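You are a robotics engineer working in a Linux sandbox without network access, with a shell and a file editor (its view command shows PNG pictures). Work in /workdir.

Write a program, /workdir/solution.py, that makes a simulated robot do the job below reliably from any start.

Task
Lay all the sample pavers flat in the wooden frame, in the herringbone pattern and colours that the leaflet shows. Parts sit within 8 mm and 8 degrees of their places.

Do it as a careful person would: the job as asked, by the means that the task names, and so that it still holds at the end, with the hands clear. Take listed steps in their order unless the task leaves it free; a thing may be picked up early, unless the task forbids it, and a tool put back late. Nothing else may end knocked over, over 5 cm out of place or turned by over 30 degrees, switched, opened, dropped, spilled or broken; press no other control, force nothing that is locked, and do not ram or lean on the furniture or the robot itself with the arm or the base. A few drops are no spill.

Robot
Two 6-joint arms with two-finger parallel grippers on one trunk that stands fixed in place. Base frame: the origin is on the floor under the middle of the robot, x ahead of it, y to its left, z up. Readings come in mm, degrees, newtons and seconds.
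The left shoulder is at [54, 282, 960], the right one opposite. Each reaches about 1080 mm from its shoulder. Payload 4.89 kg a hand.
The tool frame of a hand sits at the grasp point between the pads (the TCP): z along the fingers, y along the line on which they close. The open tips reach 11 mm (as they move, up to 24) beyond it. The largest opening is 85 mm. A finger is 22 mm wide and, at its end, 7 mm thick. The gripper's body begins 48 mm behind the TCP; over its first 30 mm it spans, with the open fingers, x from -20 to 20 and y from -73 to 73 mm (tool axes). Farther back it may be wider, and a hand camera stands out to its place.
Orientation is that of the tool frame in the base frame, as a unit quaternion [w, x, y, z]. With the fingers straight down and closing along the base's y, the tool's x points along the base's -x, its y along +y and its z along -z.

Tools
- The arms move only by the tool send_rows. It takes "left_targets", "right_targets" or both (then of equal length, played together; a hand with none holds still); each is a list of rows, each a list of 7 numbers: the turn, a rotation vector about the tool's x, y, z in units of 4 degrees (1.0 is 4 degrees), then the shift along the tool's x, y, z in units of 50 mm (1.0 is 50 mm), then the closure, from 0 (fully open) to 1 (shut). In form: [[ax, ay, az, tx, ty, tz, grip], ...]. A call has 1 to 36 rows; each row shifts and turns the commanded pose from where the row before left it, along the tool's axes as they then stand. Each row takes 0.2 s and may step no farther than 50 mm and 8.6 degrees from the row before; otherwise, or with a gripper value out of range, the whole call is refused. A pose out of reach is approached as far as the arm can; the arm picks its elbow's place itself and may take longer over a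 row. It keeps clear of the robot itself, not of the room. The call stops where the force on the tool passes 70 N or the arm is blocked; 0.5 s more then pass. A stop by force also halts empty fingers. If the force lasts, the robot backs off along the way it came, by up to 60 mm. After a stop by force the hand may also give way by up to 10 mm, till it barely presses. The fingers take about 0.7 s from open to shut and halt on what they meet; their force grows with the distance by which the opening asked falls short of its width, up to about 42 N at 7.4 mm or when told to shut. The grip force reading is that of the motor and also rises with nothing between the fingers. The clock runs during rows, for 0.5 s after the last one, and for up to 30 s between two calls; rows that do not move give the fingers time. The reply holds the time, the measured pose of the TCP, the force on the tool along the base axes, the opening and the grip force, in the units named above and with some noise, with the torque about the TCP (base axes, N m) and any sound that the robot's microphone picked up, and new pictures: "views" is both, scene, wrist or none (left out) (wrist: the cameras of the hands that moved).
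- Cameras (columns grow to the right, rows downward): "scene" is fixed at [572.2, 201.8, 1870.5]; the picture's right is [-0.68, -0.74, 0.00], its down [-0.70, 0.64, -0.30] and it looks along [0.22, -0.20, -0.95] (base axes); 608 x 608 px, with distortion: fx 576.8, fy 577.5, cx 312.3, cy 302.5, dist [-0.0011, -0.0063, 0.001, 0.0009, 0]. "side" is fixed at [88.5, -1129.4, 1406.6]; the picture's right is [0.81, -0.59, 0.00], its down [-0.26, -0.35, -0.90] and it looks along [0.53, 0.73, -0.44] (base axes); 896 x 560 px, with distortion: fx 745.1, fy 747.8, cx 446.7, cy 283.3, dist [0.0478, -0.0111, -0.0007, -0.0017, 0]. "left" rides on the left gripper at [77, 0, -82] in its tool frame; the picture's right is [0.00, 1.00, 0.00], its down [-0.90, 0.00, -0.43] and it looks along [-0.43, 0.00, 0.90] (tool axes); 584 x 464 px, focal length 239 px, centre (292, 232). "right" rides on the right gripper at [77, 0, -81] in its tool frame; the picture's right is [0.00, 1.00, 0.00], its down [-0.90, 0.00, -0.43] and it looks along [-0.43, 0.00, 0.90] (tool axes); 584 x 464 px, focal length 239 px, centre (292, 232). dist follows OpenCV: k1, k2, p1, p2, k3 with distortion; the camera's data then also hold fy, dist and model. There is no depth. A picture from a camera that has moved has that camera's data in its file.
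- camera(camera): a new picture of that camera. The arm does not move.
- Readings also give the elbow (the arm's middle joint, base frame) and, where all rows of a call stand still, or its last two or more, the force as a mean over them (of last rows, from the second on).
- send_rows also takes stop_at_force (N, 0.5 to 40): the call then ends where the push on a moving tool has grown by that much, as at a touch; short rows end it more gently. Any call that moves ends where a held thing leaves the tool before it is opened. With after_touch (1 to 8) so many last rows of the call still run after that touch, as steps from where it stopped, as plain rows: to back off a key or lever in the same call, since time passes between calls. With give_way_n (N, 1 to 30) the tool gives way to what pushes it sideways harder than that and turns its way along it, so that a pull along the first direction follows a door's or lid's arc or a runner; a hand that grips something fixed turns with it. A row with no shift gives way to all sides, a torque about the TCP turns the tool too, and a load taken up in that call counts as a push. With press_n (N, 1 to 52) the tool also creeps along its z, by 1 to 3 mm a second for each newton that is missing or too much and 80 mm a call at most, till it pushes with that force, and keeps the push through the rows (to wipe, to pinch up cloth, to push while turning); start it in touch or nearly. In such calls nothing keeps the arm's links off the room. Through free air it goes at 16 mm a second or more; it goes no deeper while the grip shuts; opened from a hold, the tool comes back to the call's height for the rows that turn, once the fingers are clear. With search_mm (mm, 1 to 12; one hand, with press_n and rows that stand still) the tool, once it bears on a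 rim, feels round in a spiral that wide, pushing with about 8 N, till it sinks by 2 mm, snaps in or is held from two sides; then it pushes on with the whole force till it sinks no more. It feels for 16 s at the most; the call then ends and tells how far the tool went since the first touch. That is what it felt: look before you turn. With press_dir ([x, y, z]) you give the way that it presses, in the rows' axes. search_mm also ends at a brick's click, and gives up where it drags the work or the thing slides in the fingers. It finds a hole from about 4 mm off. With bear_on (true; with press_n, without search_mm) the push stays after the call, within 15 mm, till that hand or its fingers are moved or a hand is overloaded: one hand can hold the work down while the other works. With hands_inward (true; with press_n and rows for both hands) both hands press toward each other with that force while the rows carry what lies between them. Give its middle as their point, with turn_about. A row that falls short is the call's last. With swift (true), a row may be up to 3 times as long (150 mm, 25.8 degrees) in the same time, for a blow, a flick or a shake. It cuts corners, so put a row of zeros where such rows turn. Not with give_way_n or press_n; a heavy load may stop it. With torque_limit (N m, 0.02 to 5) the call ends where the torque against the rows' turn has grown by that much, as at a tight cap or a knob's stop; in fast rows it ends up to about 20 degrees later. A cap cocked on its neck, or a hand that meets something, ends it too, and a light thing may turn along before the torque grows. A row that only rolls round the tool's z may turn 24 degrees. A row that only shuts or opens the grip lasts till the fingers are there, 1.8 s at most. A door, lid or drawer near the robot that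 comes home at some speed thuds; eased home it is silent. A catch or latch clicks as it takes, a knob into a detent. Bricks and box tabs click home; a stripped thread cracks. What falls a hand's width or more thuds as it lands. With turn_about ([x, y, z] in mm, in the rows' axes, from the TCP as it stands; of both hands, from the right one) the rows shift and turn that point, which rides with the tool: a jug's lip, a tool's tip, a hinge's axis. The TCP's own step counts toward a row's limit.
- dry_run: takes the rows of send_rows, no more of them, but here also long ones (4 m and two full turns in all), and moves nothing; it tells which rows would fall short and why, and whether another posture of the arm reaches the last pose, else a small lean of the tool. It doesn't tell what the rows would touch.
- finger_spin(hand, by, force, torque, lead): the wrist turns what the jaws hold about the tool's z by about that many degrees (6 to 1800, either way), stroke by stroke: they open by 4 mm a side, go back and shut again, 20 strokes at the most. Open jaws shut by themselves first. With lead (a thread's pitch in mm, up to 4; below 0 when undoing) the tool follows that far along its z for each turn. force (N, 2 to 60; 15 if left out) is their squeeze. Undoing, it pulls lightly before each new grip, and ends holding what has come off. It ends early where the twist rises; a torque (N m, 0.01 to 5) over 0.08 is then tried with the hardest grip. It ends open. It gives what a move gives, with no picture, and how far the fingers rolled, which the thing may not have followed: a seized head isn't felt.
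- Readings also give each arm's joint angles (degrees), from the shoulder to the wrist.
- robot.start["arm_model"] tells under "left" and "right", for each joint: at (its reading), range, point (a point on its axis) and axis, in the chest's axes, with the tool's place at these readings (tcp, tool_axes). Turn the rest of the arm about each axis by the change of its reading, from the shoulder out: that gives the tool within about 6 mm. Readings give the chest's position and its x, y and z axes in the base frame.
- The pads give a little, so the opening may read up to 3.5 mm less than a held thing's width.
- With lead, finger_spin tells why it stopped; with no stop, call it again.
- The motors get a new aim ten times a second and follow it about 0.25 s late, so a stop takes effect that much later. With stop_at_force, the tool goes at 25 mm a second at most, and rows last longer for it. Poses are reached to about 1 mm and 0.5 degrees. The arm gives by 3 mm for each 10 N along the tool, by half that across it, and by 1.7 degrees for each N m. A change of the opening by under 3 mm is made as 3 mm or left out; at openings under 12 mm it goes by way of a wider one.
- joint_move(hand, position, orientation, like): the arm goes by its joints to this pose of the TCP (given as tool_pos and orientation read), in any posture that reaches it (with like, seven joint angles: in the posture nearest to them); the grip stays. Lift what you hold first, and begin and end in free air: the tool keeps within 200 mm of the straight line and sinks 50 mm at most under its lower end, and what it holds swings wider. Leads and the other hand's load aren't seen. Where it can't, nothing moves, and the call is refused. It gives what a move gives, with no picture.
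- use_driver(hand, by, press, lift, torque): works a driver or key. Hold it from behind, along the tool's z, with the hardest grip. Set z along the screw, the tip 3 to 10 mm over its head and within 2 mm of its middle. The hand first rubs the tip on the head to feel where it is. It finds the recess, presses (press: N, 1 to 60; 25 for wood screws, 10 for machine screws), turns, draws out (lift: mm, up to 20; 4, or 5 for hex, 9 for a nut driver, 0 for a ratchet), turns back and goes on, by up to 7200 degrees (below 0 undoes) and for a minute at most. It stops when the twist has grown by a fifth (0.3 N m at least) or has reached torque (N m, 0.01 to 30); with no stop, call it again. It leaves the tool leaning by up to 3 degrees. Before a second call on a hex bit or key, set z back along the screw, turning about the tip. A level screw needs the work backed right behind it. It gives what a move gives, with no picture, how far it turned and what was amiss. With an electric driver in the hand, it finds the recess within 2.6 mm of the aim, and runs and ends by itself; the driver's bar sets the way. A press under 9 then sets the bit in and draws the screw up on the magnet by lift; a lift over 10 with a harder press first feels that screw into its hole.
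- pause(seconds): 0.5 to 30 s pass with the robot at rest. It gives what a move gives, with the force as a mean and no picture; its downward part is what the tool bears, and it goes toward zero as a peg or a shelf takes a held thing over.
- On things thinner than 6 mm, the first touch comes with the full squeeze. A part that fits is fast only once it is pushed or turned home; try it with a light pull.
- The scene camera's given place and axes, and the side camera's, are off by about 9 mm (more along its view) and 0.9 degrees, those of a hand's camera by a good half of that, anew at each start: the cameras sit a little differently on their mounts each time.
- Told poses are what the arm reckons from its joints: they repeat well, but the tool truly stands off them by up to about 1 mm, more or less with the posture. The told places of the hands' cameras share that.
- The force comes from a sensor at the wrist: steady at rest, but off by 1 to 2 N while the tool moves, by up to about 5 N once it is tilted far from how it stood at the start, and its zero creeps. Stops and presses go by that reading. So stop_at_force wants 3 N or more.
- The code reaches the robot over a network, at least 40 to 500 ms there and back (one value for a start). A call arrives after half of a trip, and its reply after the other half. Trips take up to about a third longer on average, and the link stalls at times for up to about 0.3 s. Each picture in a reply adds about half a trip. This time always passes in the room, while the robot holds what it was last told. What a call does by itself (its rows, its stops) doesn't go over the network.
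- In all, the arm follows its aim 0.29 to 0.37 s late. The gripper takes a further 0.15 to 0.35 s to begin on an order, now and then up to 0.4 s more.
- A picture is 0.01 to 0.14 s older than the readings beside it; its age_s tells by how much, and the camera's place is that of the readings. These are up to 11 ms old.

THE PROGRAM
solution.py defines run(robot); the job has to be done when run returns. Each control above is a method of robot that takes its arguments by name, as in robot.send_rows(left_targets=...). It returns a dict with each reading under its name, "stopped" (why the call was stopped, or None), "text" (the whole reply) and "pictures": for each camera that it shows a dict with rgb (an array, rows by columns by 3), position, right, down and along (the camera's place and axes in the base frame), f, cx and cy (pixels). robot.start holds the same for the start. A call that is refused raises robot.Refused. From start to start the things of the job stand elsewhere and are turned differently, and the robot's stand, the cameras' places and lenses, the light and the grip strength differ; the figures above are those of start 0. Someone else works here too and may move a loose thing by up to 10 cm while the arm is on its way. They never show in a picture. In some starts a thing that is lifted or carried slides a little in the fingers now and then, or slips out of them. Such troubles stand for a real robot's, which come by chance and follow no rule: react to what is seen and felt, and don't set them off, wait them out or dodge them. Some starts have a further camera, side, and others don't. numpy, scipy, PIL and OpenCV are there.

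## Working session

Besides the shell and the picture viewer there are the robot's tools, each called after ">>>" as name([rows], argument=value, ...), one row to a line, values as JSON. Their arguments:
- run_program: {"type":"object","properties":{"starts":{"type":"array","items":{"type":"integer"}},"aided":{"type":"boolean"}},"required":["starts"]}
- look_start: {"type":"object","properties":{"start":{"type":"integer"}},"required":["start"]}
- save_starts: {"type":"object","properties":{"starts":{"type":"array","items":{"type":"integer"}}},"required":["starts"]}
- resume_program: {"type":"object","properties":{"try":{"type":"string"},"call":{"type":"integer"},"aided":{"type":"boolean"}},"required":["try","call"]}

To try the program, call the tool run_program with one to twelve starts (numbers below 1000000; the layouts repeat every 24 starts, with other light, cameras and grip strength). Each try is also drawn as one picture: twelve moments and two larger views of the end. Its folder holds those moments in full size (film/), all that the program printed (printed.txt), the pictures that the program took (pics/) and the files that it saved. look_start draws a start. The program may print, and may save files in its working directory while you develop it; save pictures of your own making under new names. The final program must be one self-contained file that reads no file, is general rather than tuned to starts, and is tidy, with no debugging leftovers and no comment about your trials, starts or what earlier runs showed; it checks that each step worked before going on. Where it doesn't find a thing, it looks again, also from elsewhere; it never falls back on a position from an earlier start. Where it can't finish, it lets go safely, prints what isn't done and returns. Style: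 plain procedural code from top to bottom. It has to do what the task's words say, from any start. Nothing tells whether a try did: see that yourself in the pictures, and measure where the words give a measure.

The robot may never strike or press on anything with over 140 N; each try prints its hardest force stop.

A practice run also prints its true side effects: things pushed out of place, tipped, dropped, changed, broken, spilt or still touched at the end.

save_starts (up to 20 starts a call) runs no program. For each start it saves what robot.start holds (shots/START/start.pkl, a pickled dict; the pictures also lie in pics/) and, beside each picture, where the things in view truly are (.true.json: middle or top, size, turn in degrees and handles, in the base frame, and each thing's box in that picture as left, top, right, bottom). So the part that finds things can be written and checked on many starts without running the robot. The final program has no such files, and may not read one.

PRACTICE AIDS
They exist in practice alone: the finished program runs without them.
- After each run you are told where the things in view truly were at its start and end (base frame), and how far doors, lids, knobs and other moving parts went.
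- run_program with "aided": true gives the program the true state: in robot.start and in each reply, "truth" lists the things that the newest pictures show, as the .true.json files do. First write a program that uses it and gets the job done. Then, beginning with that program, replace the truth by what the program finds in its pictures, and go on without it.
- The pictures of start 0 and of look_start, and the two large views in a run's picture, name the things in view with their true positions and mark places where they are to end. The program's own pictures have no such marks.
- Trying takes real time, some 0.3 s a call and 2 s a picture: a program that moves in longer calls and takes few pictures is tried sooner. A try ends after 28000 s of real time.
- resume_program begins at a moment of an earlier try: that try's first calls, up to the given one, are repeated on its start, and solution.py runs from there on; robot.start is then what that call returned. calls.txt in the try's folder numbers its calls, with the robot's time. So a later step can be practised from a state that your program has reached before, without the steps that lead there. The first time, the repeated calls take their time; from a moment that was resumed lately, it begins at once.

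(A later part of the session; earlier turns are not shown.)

View /workdir/v/leaf.png

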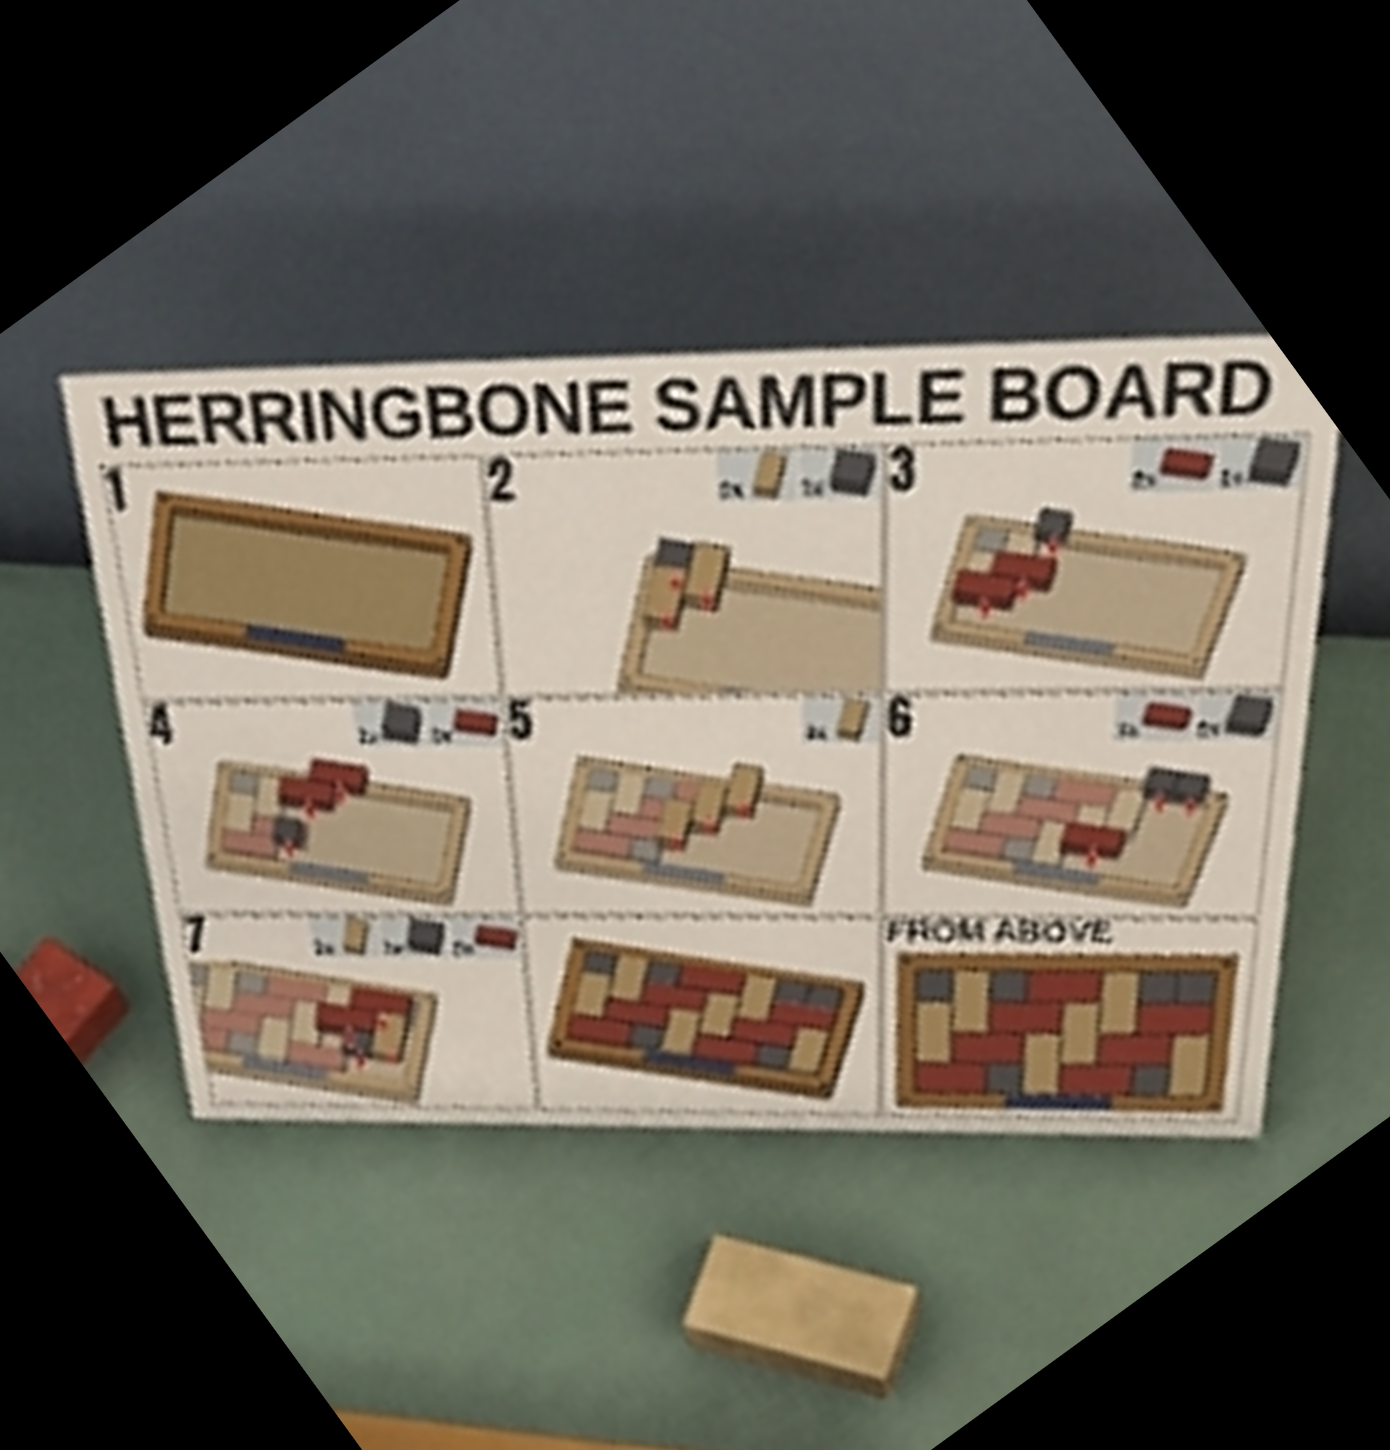

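View /workdir/v/side.png

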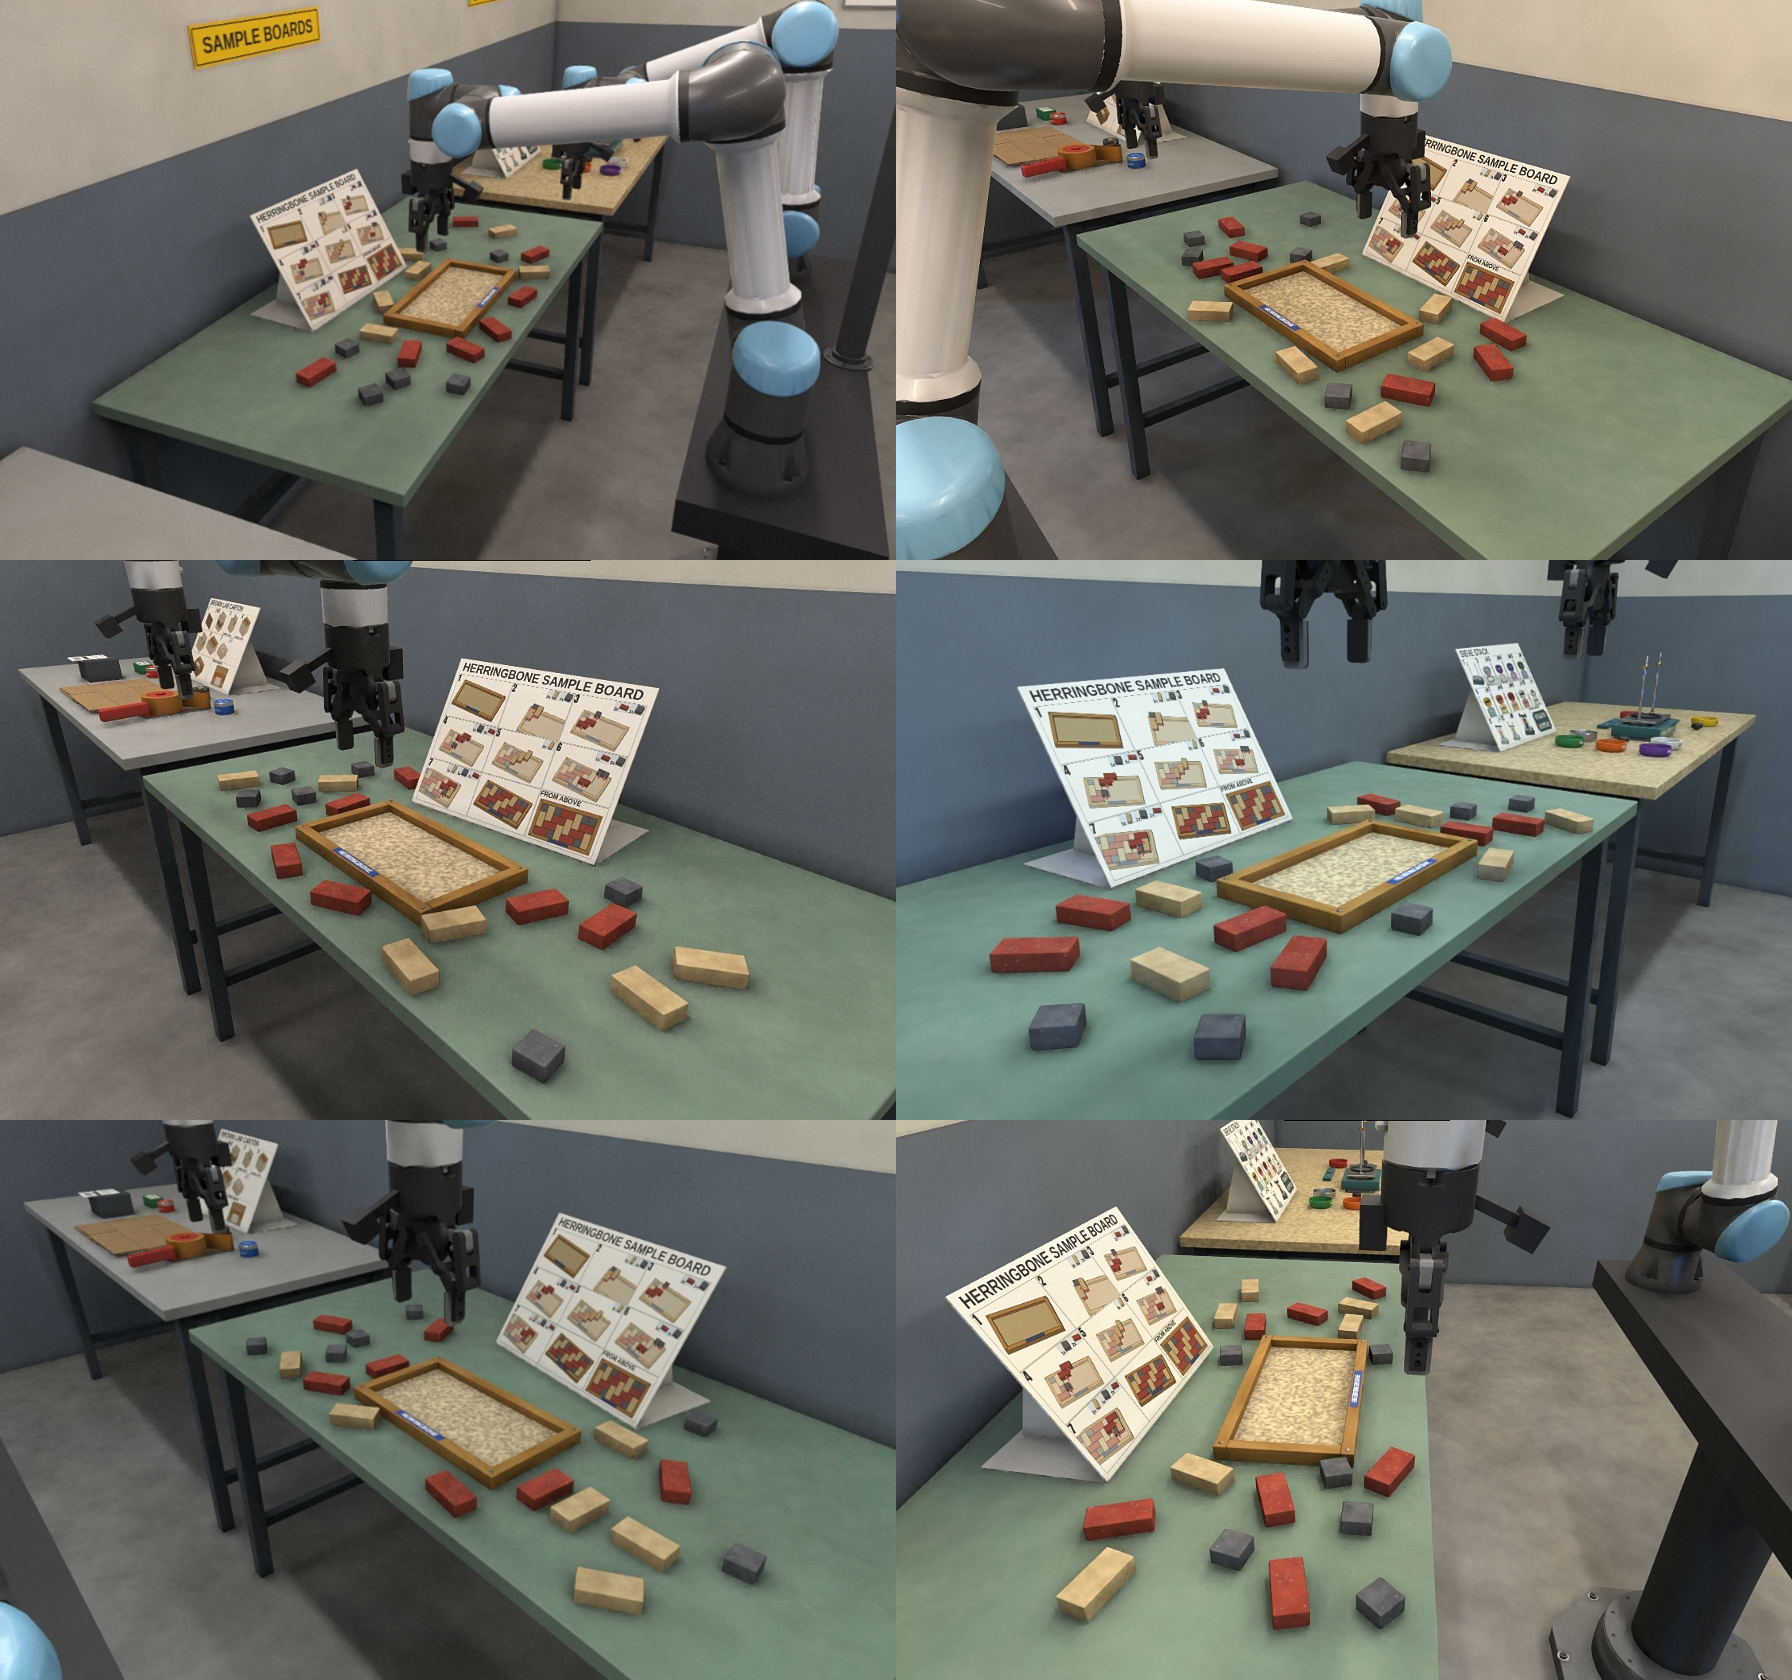

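>>> save_starts(starts=[20,21,22,23,24,25,26,27,28,29,30,31,32,33,34,35,36,37,38,39])

```text
shots/20: start.pkl, pics/000_scene.true.json, pics/000_right.true.json, pics/000_left.true.json, pics/000_side.true.json
shots/21: start.pkl, pics/000_scene.true.json, pics/000_right.true.json, pics/000_left.true.json, pics/000_side.true.json
shots/22: start.pkl, pics/000_scene.true.json, pics/000_right.true.json, pics/000_left.true.json, pics/000_side.true.json
shots/23: start.pkl, pics/000_scene.true.json, pics/000_right.true.json, pics/000_left.true.json, pics/000_side.true.json
shots/24: start.pkl, pics/000_scene.true.json, pics/000_right.true.json, pics/000_left.true.json, pics/000_side.true.json
shots/25: start.pkl, pics/000_scene.true.json, pics/000_right.true.json, pics/000_left.true.json, pics/000_side.true.json
shots/26: start.pkl, pics/000_scene.true.json, pics/000_right.true.json, pics/000_left.true.json, pics/000_side.true.json
shots/27: start.pkl, pics/000_scene.true.json, pics/000_right.true.json, pics/000_left.true.json, pics/000_side.true.json
shots/28: start.pkl, pics/000_scene.true.json, pics/000_right.true.json, pics/000_left.true.json, pics/000_side.true.json
shots/29: start.pkl, pics/000_scene.true.json, pics/000_right.true.json, pics/000_left.true.json, pics/000_side.true.json
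shots/30: start.pkl, pics/000_scene.true.json, pics/000_right.true.json, pics/000_left.true.json, pics/000_side.true.json
shots/31: start.pkl, pics/000_scene.true.json, pics/000_right.true.json, pics/000_left.true.json, pics/000_side.true.json
shots/32: start.pkl, pics/000_scene.true.json, pics/000_right.true.json, pics/000_left.true.json, pics/000_side.true.json
shots/33: start.pkl, pics/000_scene.true.json, pics/000_right.true.json, pics/000_left.true.json, pics/000_side.true.json
shots/34: start.pkl, pics/000_scene.true.json, pics/000_right.true.json, pics/000_left.true.json, pics/000_side.true.json
shots/35: start.pkl, pics/000_scene.true.json, pics/000_right.true.json, pics/000_left.true.json, pics/000_side.true.json
shots/36: start.pkl, pics/000_scene.true.json, pics/000_right.true.json, pics/000_left.true.json, pics/000_side.true.json
shots/37: start.pkl, pics/000_scene.true.json, pics/000_right.true.json, pics/000_left.true.json, pics/000_side.true.json
shots/38: start.pkl, pics/000_scene.true.json, pics/000_right.true.json, pics/000_left.true.json, pics/000_side.true.json
shots/39: start.pkl, pics/000_scene.true.json, pics/000_right.true.json, pics/000_left.true.json, pics/000_side.true.json
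```

```bash
cd /workdir; python3 - <<'E'
import json,glob,pickle, numpy as np
np.set_printoptions(precision=1,suppress=True,linewidth=200)
for s in range(40):
    d=pickle.load(open(f'shots/{s}/start.pkl','rb'))
    P=d['pictures']
    T=json.load(open(f'shots/{s}/pics/000_scene.true.json'))['things']
    r=[]
    for t in T:
        c=np.array(t['centre'][:2]); dd=[np.linalg.norm(c-[60,y]) for y in (420,-420)]
        k=int(np.argmin(dd)); v=c-[60,(420,-420)[k]]
        phi=(t['yaw']-np.degrees(np.arctan2(v[1],v[0]))+90)%180-90
        if t['size'][0]<50: phi=(phi+45)%90-45
        if min(dd)>915: r.append((t['name'][0],int(min(dd)),int(phi)))
    print(s,list(P),P['left']['f'],P['right']['f'],P['left']['rgb'].shape,'dist' in P['left'],d['chest position'],d['arm_model']['left']['point'][0],sorted(r,key=lambda x:-x[1]))
E
pip list 2>/dev/null | head -50; free -g
```

```text
0 ['scene', 'right', 'left', 'side'] 239.4 239.4 (464, 584, 3) False [-0.1, -0.0, 960.0] [60.0, 420.0, 0.0] [('r', 1012, -38), ('g', 953, -12)]
1 ['scene', 'right', 'left', 'side'] 239.4 239.4 (464, 584, 3) False [0.1, 0.0, 960.0] [60.0, 420.0, 0.0] [('b', 976, 8), ('b', 955, -28), ('r', 927, 31), ('b', 926, 70), ('g', 918, -40)]
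2 ['scene', 'right', 'left', 'side'] 239.4 239.4 (464, 584, 3) False [0.1, -0.1, 960.0] [60.0, 420.0, 0.0] [('g', 1016, 6), ('b', 958, 7), ('r', 952, 78), ('b', 921, 16)]
3 ['scene', 'right', 'left', 'side'] 239.4 239.4 (464, 584, 3) False [0.1, -0.0, 960.3] [60.0, 420.0, 0.0] [('g', 916, 1)]
4 ['scene', 'right', 'left', 'side'] 239.4 239.4 (464, 584, 3) False [-0.0, 0.0, 959.8] [60.0, 420.0, 0.0] [('g', 984, -35), ('r', 934, 30), ('b', 922, 24)]
5 ['scene', 'right', 'left', 'side'] 239.4 239.4 (464, 584, 3) False [0.0, -0.0, 959.8] [60.0, 420.0, 0.0] [('g', 966, -31), ('r', 955, 36)]
6 ['scene', 'right', 'left', 'side'] 239.4 239.4 (464, 584, 3) False [-0.1, 0.2, 959.9] [60.0, 420.0, 0.0] [('b', 956, 86), ('g', 953, -8), ('b', 920, -79)]
7 ['scene', 'right', 'left', 'side'] 239.4 239.4 (464, 584, 3) False [0.1, -0.1, 960.1] [60.0, 420.0, 0.0] [('b', 1047, 43), ('g', 973, 12), ('b', 915, -76)]
8 ['scene', 'right', 'left', 'side'] 239.4 239.4 (464, 584, 3) False [-0.1, 0.0, 960.2] [60.0, 420.0, 0.0] [('b', 974, 42), ('r', 918, 51)]
9 ['scene', 'right', 'left', 'side'] 239.4 239.4 (464, 584, 3) False [-0.2, -0.0, 960.1] [60.0, 420.0, 0.0] [('g', 1054, -12), ('r', 975, -73), ('b', 967, 36), ('g', 916, -41)]
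10 ['scene', 'right', 'left', 'side'] 239.4 239.4 (464, 584, 3) False [-0.0, 0.1, 960.0] [60.0, 420.0, 0.0] [('r', 955, 89), ('b', 923, 59), ('r', 915, 14)]
11 ['scene', 'right', 'left', 'side'] 239.4 239.4 (464, 584, 3) False [0.1, -0.1, 960.0] [60.0, 420.0, 0.0] [('r', 953, 23), ('r', 919, -68)]
12 ['scene', 'right', 'left', 'side'] 239.4 239.4 (464, 584, 3) False [0.1, 0.2, 960.0] [60.0, 420.0, 0.0] [('b', 1024, -67), ('b', 918, 70)]
13 ['scene', 'right', 'left', 'side'] 239.4 239.4 (464, 584, 3) False [0.1, 0.1, 960.0] [60.0, 420.0, 0.0] [('g', 1036, 1), ('r', 942, -38)]
14 ['scene', 'right', 'left', 'side'] 239.4 239.4 (464, 584, 3) False [0.0, -0.0, 960.0] [60.0, 420.0, 0.0] [('g', 970, 25), ('b', 969, 40), ('g', 959, -9), ('r', 919, 6)]
15 ['scene', 'right', 'left', 'side'] 239.4 239.4 (464, 584, 3) False [0.0, -0.1, 960.1] [60.0, 420.0, 0.0] [('b', 994, 54), ('b', 945, 77), ('r', 943, 58), ('r', 927, -76)]
16 ['scene', 'right', 'left', 'side'] 239.4 239.4 (464, 584, 3) False [-0.0, 0.1, 959.8] [60.0, 420.0, 0.0] [('g', 965, -12), ('b', 961, 70), ('r', 917, 14)]
17 ['scene', 'right', 'left', 'side'] 239.4 239.4 (464, 584, 3) False [0.1, 0.0, 960.1] [60.0, 420.0, 0.0] [('b', 976, 21), ('g', 963, -19)]
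18 ['scene', 'right', 'left', 'side'] 239.4 239.4 (464, 584, 3) False [-0.1, 0.0, 960.1] [60.0, 420.0, 0.0] [('g', 986, 17), ('b', 942, -56)]
19 ['scene', 'right', 'left', 'side'] 239.4 239.4 (464, 584, 3) False [0.1, -0.0, 960.1] [60.0, 420.0, 0.0] [('g', 1054, 9), ('g', 1004, -37), ('b', 965, -86), ('b', 949, 40), ('b', 926, -56), ('r', 920, 79)]
20 ['scene', 'right', 'left', 'side'] 239.4 239.4 (464, 584, 3) False [-0.2, 0.1, 960.1] [60.0, 420.0, 0.0] [('g', 1009, -26), ('b', 955, 68)]
21 ['scene', 'right', 'left', 'side'] 239.4 239.4 (464, 584, 3) False [-0.1, -0.1, 960.1] [60.0, 420.0, 0.0] [('b', 991, -64), ('g', 971, 30), ('b', 955, -16), ('r', 952, 56)]
22 ['scene', 'right', 'left', 'side'] 239.4 239.4 (464, 584, 3) False [0.1, -0.1, 960.0] [60.0, 420.0, 0.0] [('g', 943, -10), ('b', 928, -67), ('g', 916, -17)]
23 ['scene', 'right', 'left', 'side'] 239.4 239.4 (464, 584, 3) False [0.3, -0.0, 959.9] [60.0, 420.0, 0.0] [('g', 990, 27), ('g', 946, -8)]
24 ['scene', 'right', 'left', 'side'] 239.4 239.4 (464, 584, 3) False [-0.0, 0.0, 960.1] [60.0, 420.0, 0.0] [('r', 1012, -38), ('g', 953, -12)]
25 ['scene', 'right', 'left', 'side'] 239.4 239.4 (464, 584, 3) False [-0.0, -0.1, 960.0] [60.0, 420.0, 0.0] [('b', 976, 8), ('b', 955, -28), ('r', 927, 31), ('b', 926, 70), ('g', 918, -40)]
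26 ['scene', 'right', 'left', 'side'] 239.4 239.4 (464, 584, 3) False [0.2, 0.0, 959.9] [60.0, 420.0, 0.0] [('g', 1016, 6), ('b', 958, 7), ('r', 952, 78), ('b', 921, 16)]
27 ['scene', 'right', 'left', 'side'] 239.4 239.4 (464, 584, 3) False [0.2, -0.1, 960.1] [60.0, 420.0, 0.0] [('g', 916, 1)]
28 ['scene', 'right', 'left', 'side'] 239.4 239.4 (464, 584, 3) False [0.2, 0.0, 960.0] [60.0, 420.0, 0.0] [('g', 984, -35), ('r', 934, 30), ('b', 922, 24)]
29 ['scene', 'right', 'left', 'side'] 239.4 239.4 (464, 584, 3) False [-0.1, 0.1, 960.0] [60.0, 420.0, 0.0] [('g', 966, -31), ('r', 955, 36)]
30 ['scene', 'right', 'left', 'side'] 239.4 239.4 (464, 584, 3) False [0.1, 0.1, 960.0] [60.0, 420.0, 0.0] [('b', 956, 86), ('g', 953, -8), ('b', 920, -79)]
31 ['scene', 'right', 'left', 'side'] 239.4 239.4 (464, 584, 3) False [-0.1, -0.0, 959.8] [60.0, 420.0, 0.0] [('b', 1047, 43), ('g', 973, 12), ('b', 915, -76)]
32 ['scene', 'right', 'left', 'side'] 239.4 239.4 (464, 584, 3) False [-0.0, 0.1, 960.0] [60.0, 420.0, 0.0] [('b', 974, 42), ('r', 918, 51)]
33 ['scene', 'right', 'left', 'side'] 239.4 239.4 (464, 584, 3) False [-0.1, -0.0, 959.8] [60.0, 420.0, 0.0] [('g', 1054, -12), ('r', 975, -73), ('b', 967, 36), ('g', 916, -41)]
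34 ['scene', 'right', 'left', 'side'] 239.4 239.4 (464, 584, 3) False [0.2, -0.0, 960.1] [60.0, 420.0, 0.0] [('r', 955, 89), ('b', 923, 59), ('r', 915, 14)]
35 ['scene', 'right', 'left', 'side'] 239.4 239.4 (464, 584, 3) False [-0.0, 0.0, 960.1] [60.0, 420.0, 0.0] [('r', 953, 23), ('r', 919, -68)]
36 ['scene', 'right', 'left', 'side'] 239.4 239.4 (464, 584, 3) False [-0.1, 0.1, 959.9] [60.0, 420.0, 0.0] [('b', 1024, -67), ('b', 918, 70)]
37 ['scene', 'right', 'left', 'side'] 239.4 239.4 (464, 584, 3) False [0.0, 0.0, 960.1] [60.0, 420.0, 0.0] [('g', 1036, 1), ('r', 942, -38)]
38 ['scene', 'right', 'left', 'side'] 239.4 239.4 (464, 584, 3) False [0.3, -0.1, 959.9] [60.0, 420.0, 0.0] [('g', 970, 25), ('b', 969, 40), ('g', 959, -9), ('r', 919, 6)]
39 ['scene', 'right', 'left', 'side'] 239.4 239.4 (464, 584, 3) False [-0.0, -0.1, 960.0] [60.0, 420.0, 0.0] [('b', 994, 54), ('b', 945, 77), ('r', 943, 58), ('r', 927, -76)]
               total        used        free      shared  buff/cache   available
Mem:               3           0           3           0           0           3
Swap:              0           0           0
```

```bash
mkdir -p /workdir/dev && cd /workdir && cat > dev/base0.py <<'E'
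import numpy as np, pickle, time
from scipy.spatial.transform import Rotation as Rot
np.set_printoptions(precision=2, suppress=True, linewidth=200)
S = {}
LOG = []
def upd(r, tag=''):
    S['r'] = r
    for h in ('left', 'right'):
        if h + '_tool_pos' in r:
            q = r[h + '_orientation']
            S[h] = (np.array(r[h + '_tool_pos'], float), Rot.from_quat([q[1], q[2], q[3], q[0]]).as_matrix())
    LOG.append((tag, r))
    return r
def down(yaw, tilt=0, az=0):
    R = Rot.from_euler('z', yaw, degrees=True).as_matrix() @ np.diag([-1., 1, -1])
    ax = np.array([np.sin(np.radians(az)), -np.cos(np.radians(az)), 0])
    return Rot.from_rotvec(ax * np.radians(tilt)).as_matrix() @ R
def rows(p0, R0, p1, R1, g, step=48, turn=8.4):
    rv = Rot.from_matrix(R0.T @ R1).as_rotvec()
    n = max(1, int(np.ceil(max(np.linalg.norm(p1 - p0) / step, np.degrees(np.linalg.norm(rv)) / turn))))
    out = []; R = R0
    for i in range(n):
        out.append([*(np.degrees(rv) / n / 4), *(R.T @ (p1 - p0) / n / 50), g])
        R = R @ Rot.from_rotvec(rv / n).as_matrix()
    return [[float(x) for x in r] for r in out]
def go(robot, h, p, R, g, still=0, step=48, tag='', **kw):
    p = np.array(p, float)
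    rr = rows(*S[h], p, R, g, step) + [[0, 0, 0, 0, 0, 0, g]] * still
    while len(rr) > 36:
        upd(robot.send_rows(**{h + '_targets': rr[:30]})); rr = rr[30:]
    r = upd(robot.send_rows(**{h + '_targets': rr}, **kw), tag)
    e = np.degrees(Rot.from_matrix(S[h][1] @ R.T).as_rotvec())
    print(tag, 't', r['time'], 'pos', S[h][0], 'err', S[h][0] - p, e, 'w', r[h + '_gripper_width'], 'gf', r[h + '_grasp_force'], 'F', r[h + '_contact_force'], 'q', r.get(h + '_joint angles'), r['stopped'])
    return r
def save(name='log.pkl'):
    pickle.dump(LOG, open(name, 'wb'))
E
cat dev/base0.py > solution.py; cat >> solution.py <<'E'
def run(robot):
    upd(robot.start, 'start')
    print(robot.start.keys()); print(len(robot.start.get('truth', [])), robot.start.get('truth'))
    r = go(robot, 'left', [400, 600, 1050], down(0), 0); print(r['text']); print(r.keys())
    h = 'right'
    go(robot, h, [800, -60, 950], down(0), 0, tag='a', views='wrist')
    r = go(robot, h, [800, -60, 950], down(0), 0, tag='a2'); 
    r = upd(robot.camera(camera='right'), 'cam'); print(r['text'], r.keys())
    go(robot, h, [780, -60, 850], down(0), 0, tag='b', views='wrist', still=2)
    go(robot, h, [780, -160, 850], down(90), 0, tag='c', views='wrist', still=2)
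    go(robot, h, [780, -60, 900], down(170), 0, tag='d', views='wrist', still=2)
    go(robot, h, [780, -60, 900], down(45), 0, tag='d1')
    go(robot, h, [780, -60, 900], down(-90), 0, tag='e', views='wrist', still=2)
    go(robot, h, [800, -200, 810], down(0), 0.5, tag='f', views='wrist', still=3)
    # touch the table with several openings
    for g in (1, 0.75, 0.53, 0.3, 0):
        go(robot, h, [860, -420, 790], down(0), g, tag='over', still=5)
        r = go(robot, h, [860, -420, 740], down(0), g, tag='touch', step=2, stop_at_force=4)
        print(r['text'])
        r = upd(robot.pause(seconds=0.5)); print('  rest', S[h][0], r[h + '_contact_force'])
        go(robot, h, [860, -420, 800], down(0), g, tag='up')
    # touch the bed
    go(robot, h, [790, -100, 820], down(0), 1, tag='over', still=5)
    go(robot, h, [790, -100, 800], down(0), 1, tag='over')
    r = go(robot, h, [790, -100, 750], down(0), 1, tag='bed', step=2, stop_at_force=4)
    r = upd(robot.pause(seconds=0.5)); print('  rest', S[h][0], r[h + '_contact_force'])
    go(robot, h, [790, -100, 850], down(0), 0, tag='up')
    # pick the beige one at 643,-220 yaw 96
    go(robot, h, [643, -220, 850], down(96), 0, tag='look', views='wrist', still=3)
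    go(robot, h, [643, -220, 776], down(96), 0.3, tag='down', step=20, still=2, views='wrist')
    go(robot, h, [643, -220, 776], down(96), 1, tag='grip', views='wrist')
    go(robot, h, [643, -220, 850], down(96), 1, tag='lift', views='wrist', still=2)
    go(robot, h, [820, -180, 830], down(0), 1, tag='carry', views='both', still=2)
    go(robot, h, [820, -180, 808], down(0), 1, tag='hover', views='wrist', still=2)
    go(robot, h, [820, -180, 770], down(0), 1, tag='set', step=2, stop_at_force=4)
    p = S[h][0].copy()
    go(robot, h, p, down(0), 0.4, tag='open', views='wrist')
    go(robot, h, p + [0, 0, 50], down(0), 0.0, tag='up', views='wrist', still=2)
    go(robot, h, [900, -100, 900], down(0, 40, 0), 0.0, tag='leaf', views='wrist', still=2)
    print(S['r'].get('truth'))
    save()
E
```

```text
(no output)
```

>>> run_program(starts=[0], aided=true)

```text
start 0: the program ran to its end; ended at 96 s after 45 calls; force stops 0; side effects: none; picture: runs/003_start0/film.png
truly, at the start (base frame, mm): grey half paver middle [948.0, 73.0, 752.0], turned 56.0 degrees; beige paver middle [643.0, -220.0, 752.0], turned 96.0 degrees; beige paver middle [939.0, 178.0, 752.0], turned -51.0 degrees; grey half paver middle [620.0, 159.0, 752.0], turned -6.0 degrees; red paver middle [935.0, -323.0, 752.0], turned 58.0 degrees; red paver middle [721.0, 222.0, 752.0], turned 104.0 degrees; red paver middle [743.0, 363.0, 752.0], turned 100.0 degrees; red paver middle [766.0, -289.0, 752.0], turned -176.0 degrees; grey half paver middle [752.0, -450.0, 752.0], turned 76.0 degrees; beige paver middle [956.0, -475.0, 752.0], turned 21.0 degrees; beige paver middle [845.0, 280.0, 752.0], turned -112.0 degrees; beige paver middle [733.0, -548.0,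 752.0], turned 24.0 degrees; grey half paver middle [789.0, 169.0, 752.0], turned -82.0 degrees; grey half paver middle [636.0, 85.0, 752.0], turned -51.0 degrees; red paver middle [1072.0, 386.0, 752.0], turned -40.0 degrees; red paver middle [650.0, -335.0, 752.0], turned 16.0 degrees
truly, at the end (base frame, mm): grey half paver middle [948.0, 73.0, 752.0], turned 56.0 degrees; beige paver middle [820.0, -180.0, 762.0], turned 0.0 degrees; beige paver middle [939.0, 178.0, 752.0], turned -51.0 degrees; grey half paver middle [620.0, 159.0, 752.0], turned -6.0 degrees; red paver middle [935.0, -323.0, 752.0], turned 58.0 degrees; red paver middle [721.0, 222.0, 752.0], turned 104.0 degrees; red paver middle [743.0, 363.0, 752.0], turned 100.0 degrees; red paver middle [766.0, -289.0, 752.0], turned -176.0 degrees; grey half paver middle [752.0, -450.0, 752.0], turned 76.0 degrees; beige paver middle [956.0, -475.0, 752.0], turned 21.0 degrees; beige paver middle [845.0, 280.0, 752.0], turned -112.0 degrees; beige paver middle [733.0, -548.0, 752.0], turned 24.0 degrees; grey half paver middle [789.0, 169.0, 752.0], turned -82.0 degrees; grey half paver middle [636.0, 85.0, 752.0], turned -51.0 degrees; red paver middle [1072.0, 386.0, 752.0], turned -40.0 degrees; red paver middle [650.0, -335.0, 752.0], turned 16.0 degrees
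.2 gf 0.0 F [0.3, 0.0, -0.3] q [7.8, 50.0, 0.0, 63.3, 113.2, 90.0, 8.0] None
leaf t 95.5 pos [899.2 -99.5 900.7] err [-0.8  0.5  0.7] [ 0.03 -0.35  0.25] w 85.2 gf 0.0 F [1.7, 0.0, 1.0] q [14.9, 51.1, 0.0, 70.5, 161.0, 99.5, 11.3] None
[{'name': 'grey half paver', 'centre': [948.0, 73.0, 752.0], 'size': [40.0, 40.0, 24.0], 'yaw': 56.0, 'tilt': 0, 'foot_top_z': [740.0, 764.0]}, {'name': 'beige paver', 'centre': [820.0, -180.0, 762.0], 'size': [82.0, 40.0, 24.0], 'yaw': 0.0, 'tilt': 0, 'foot_top_z': [750.0, 774.0]}, {'name': 'beige paver', 'centre': [939.0, 178.0, 752.0], 'size': [82.0, 40.0, 24.0], 'yaw': -51.0, 'tilt': 0, 'foot_top_z': [740.0, 764.0]}, {'name': 'grey half paver', 'centre': [620.0, 159.0, 752.0], 'size': [40.0, 40.0, 24.0], 'yaw': -6.0, 'tilt': 0, 'foot_top_z': [740.0, 764.0]}, {'name': 'red paver', 'centre': [935.0, -323.0, 752.0], 'size': [82.0, 40.0, 24.0], 'yaw': 58.0, 'tilt': 0, 'foot_top_z': [740.0, 764.0]}, {'name': 'red paver', 'centre': [721.0, 222.0, 752.0], 'size': [82.0, 40.0, 24.0], 'yaw': 104.0, 'tilt': 0, 'foot_top_z': [740.0, 764.0]}, {'name': 'red paver', 'centre': [743.0, 363.0, 752.0], 'size': [82.0, 40.0, 24.0], 'yaw': 100.0, 'tilt': 0, 'foot_top_z': [740.0, 764.0]}, {'name': 'red paver', 'centre': [766.0, -289.0, 752.0], 'size': [82.0, 40.0, 24.0], 'yaw': -176.0, 'tilt': 0, 'foot_top_z': [740.0, 764.0]}, {'name': 'grey half paver', 'centre': [752.0, -450.0, 752.0], 'size': [40.0, 40.0, 24.0], 'yaw': 76.0, 'tilt': 0, 'foot_top_z': [740.0, 764.0]}, {'name': 'beige paver', 'centre': [956.0, -475.0, 752.0], 'size': [82.0, 40.0, 24.0], 'yaw': 21.0, 'tilt': 0, 'foot_top_z': [740.0, 764.0]}, {'name': 'beige paver', 'centre': [845.0, 280.0, 752.0], 'size': [82.0, 40.0, 24.0], 'yaw': -112.0, 'tilt': 0, 'foot_top_z': [740.0, 764.0]}, {'name': 'beige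 paver', 'centre': [733.0, -548.0, 752.0], 'size': [82.0, 40.0, 24.0], 'yaw': 24.0, 'tilt': 0, 'foot_top_z': [740.0, 764.0]}, {'name': 'grey half paver', 'centre': [789.0, 169.0, 752.0], 'size': [40.0, 40.0, 24.0], 'yaw': -82.0, 'tilt': 0, 'foot_top_z': [740.0, 764.0]}, {'name': 'grey half paver', 'centre': [636.0, 85.0, 752.0], 'size': [40.0, 40.0, 24.0], 'yaw': -51.0, 'tilt': 0, 'foot_top_z': [740.0, 764.0]}, {'name': 'red paver', 'centre': [1072.0, 386.0, 752.0], 'size': [82.0, 40.0, 24.0], 'yaw': -40.0, 'tilt': 0, 'foot_top_z': [740.0, 764.0]}, {'name': 'red paver', 'centre': [650.0, -335.0, 752.0], 'size': [82.0, 40.0, 24.0], 'yaw': 16.0, 'tilt': 0, 'foot_top_z': [740.0, 764.0]}]
```

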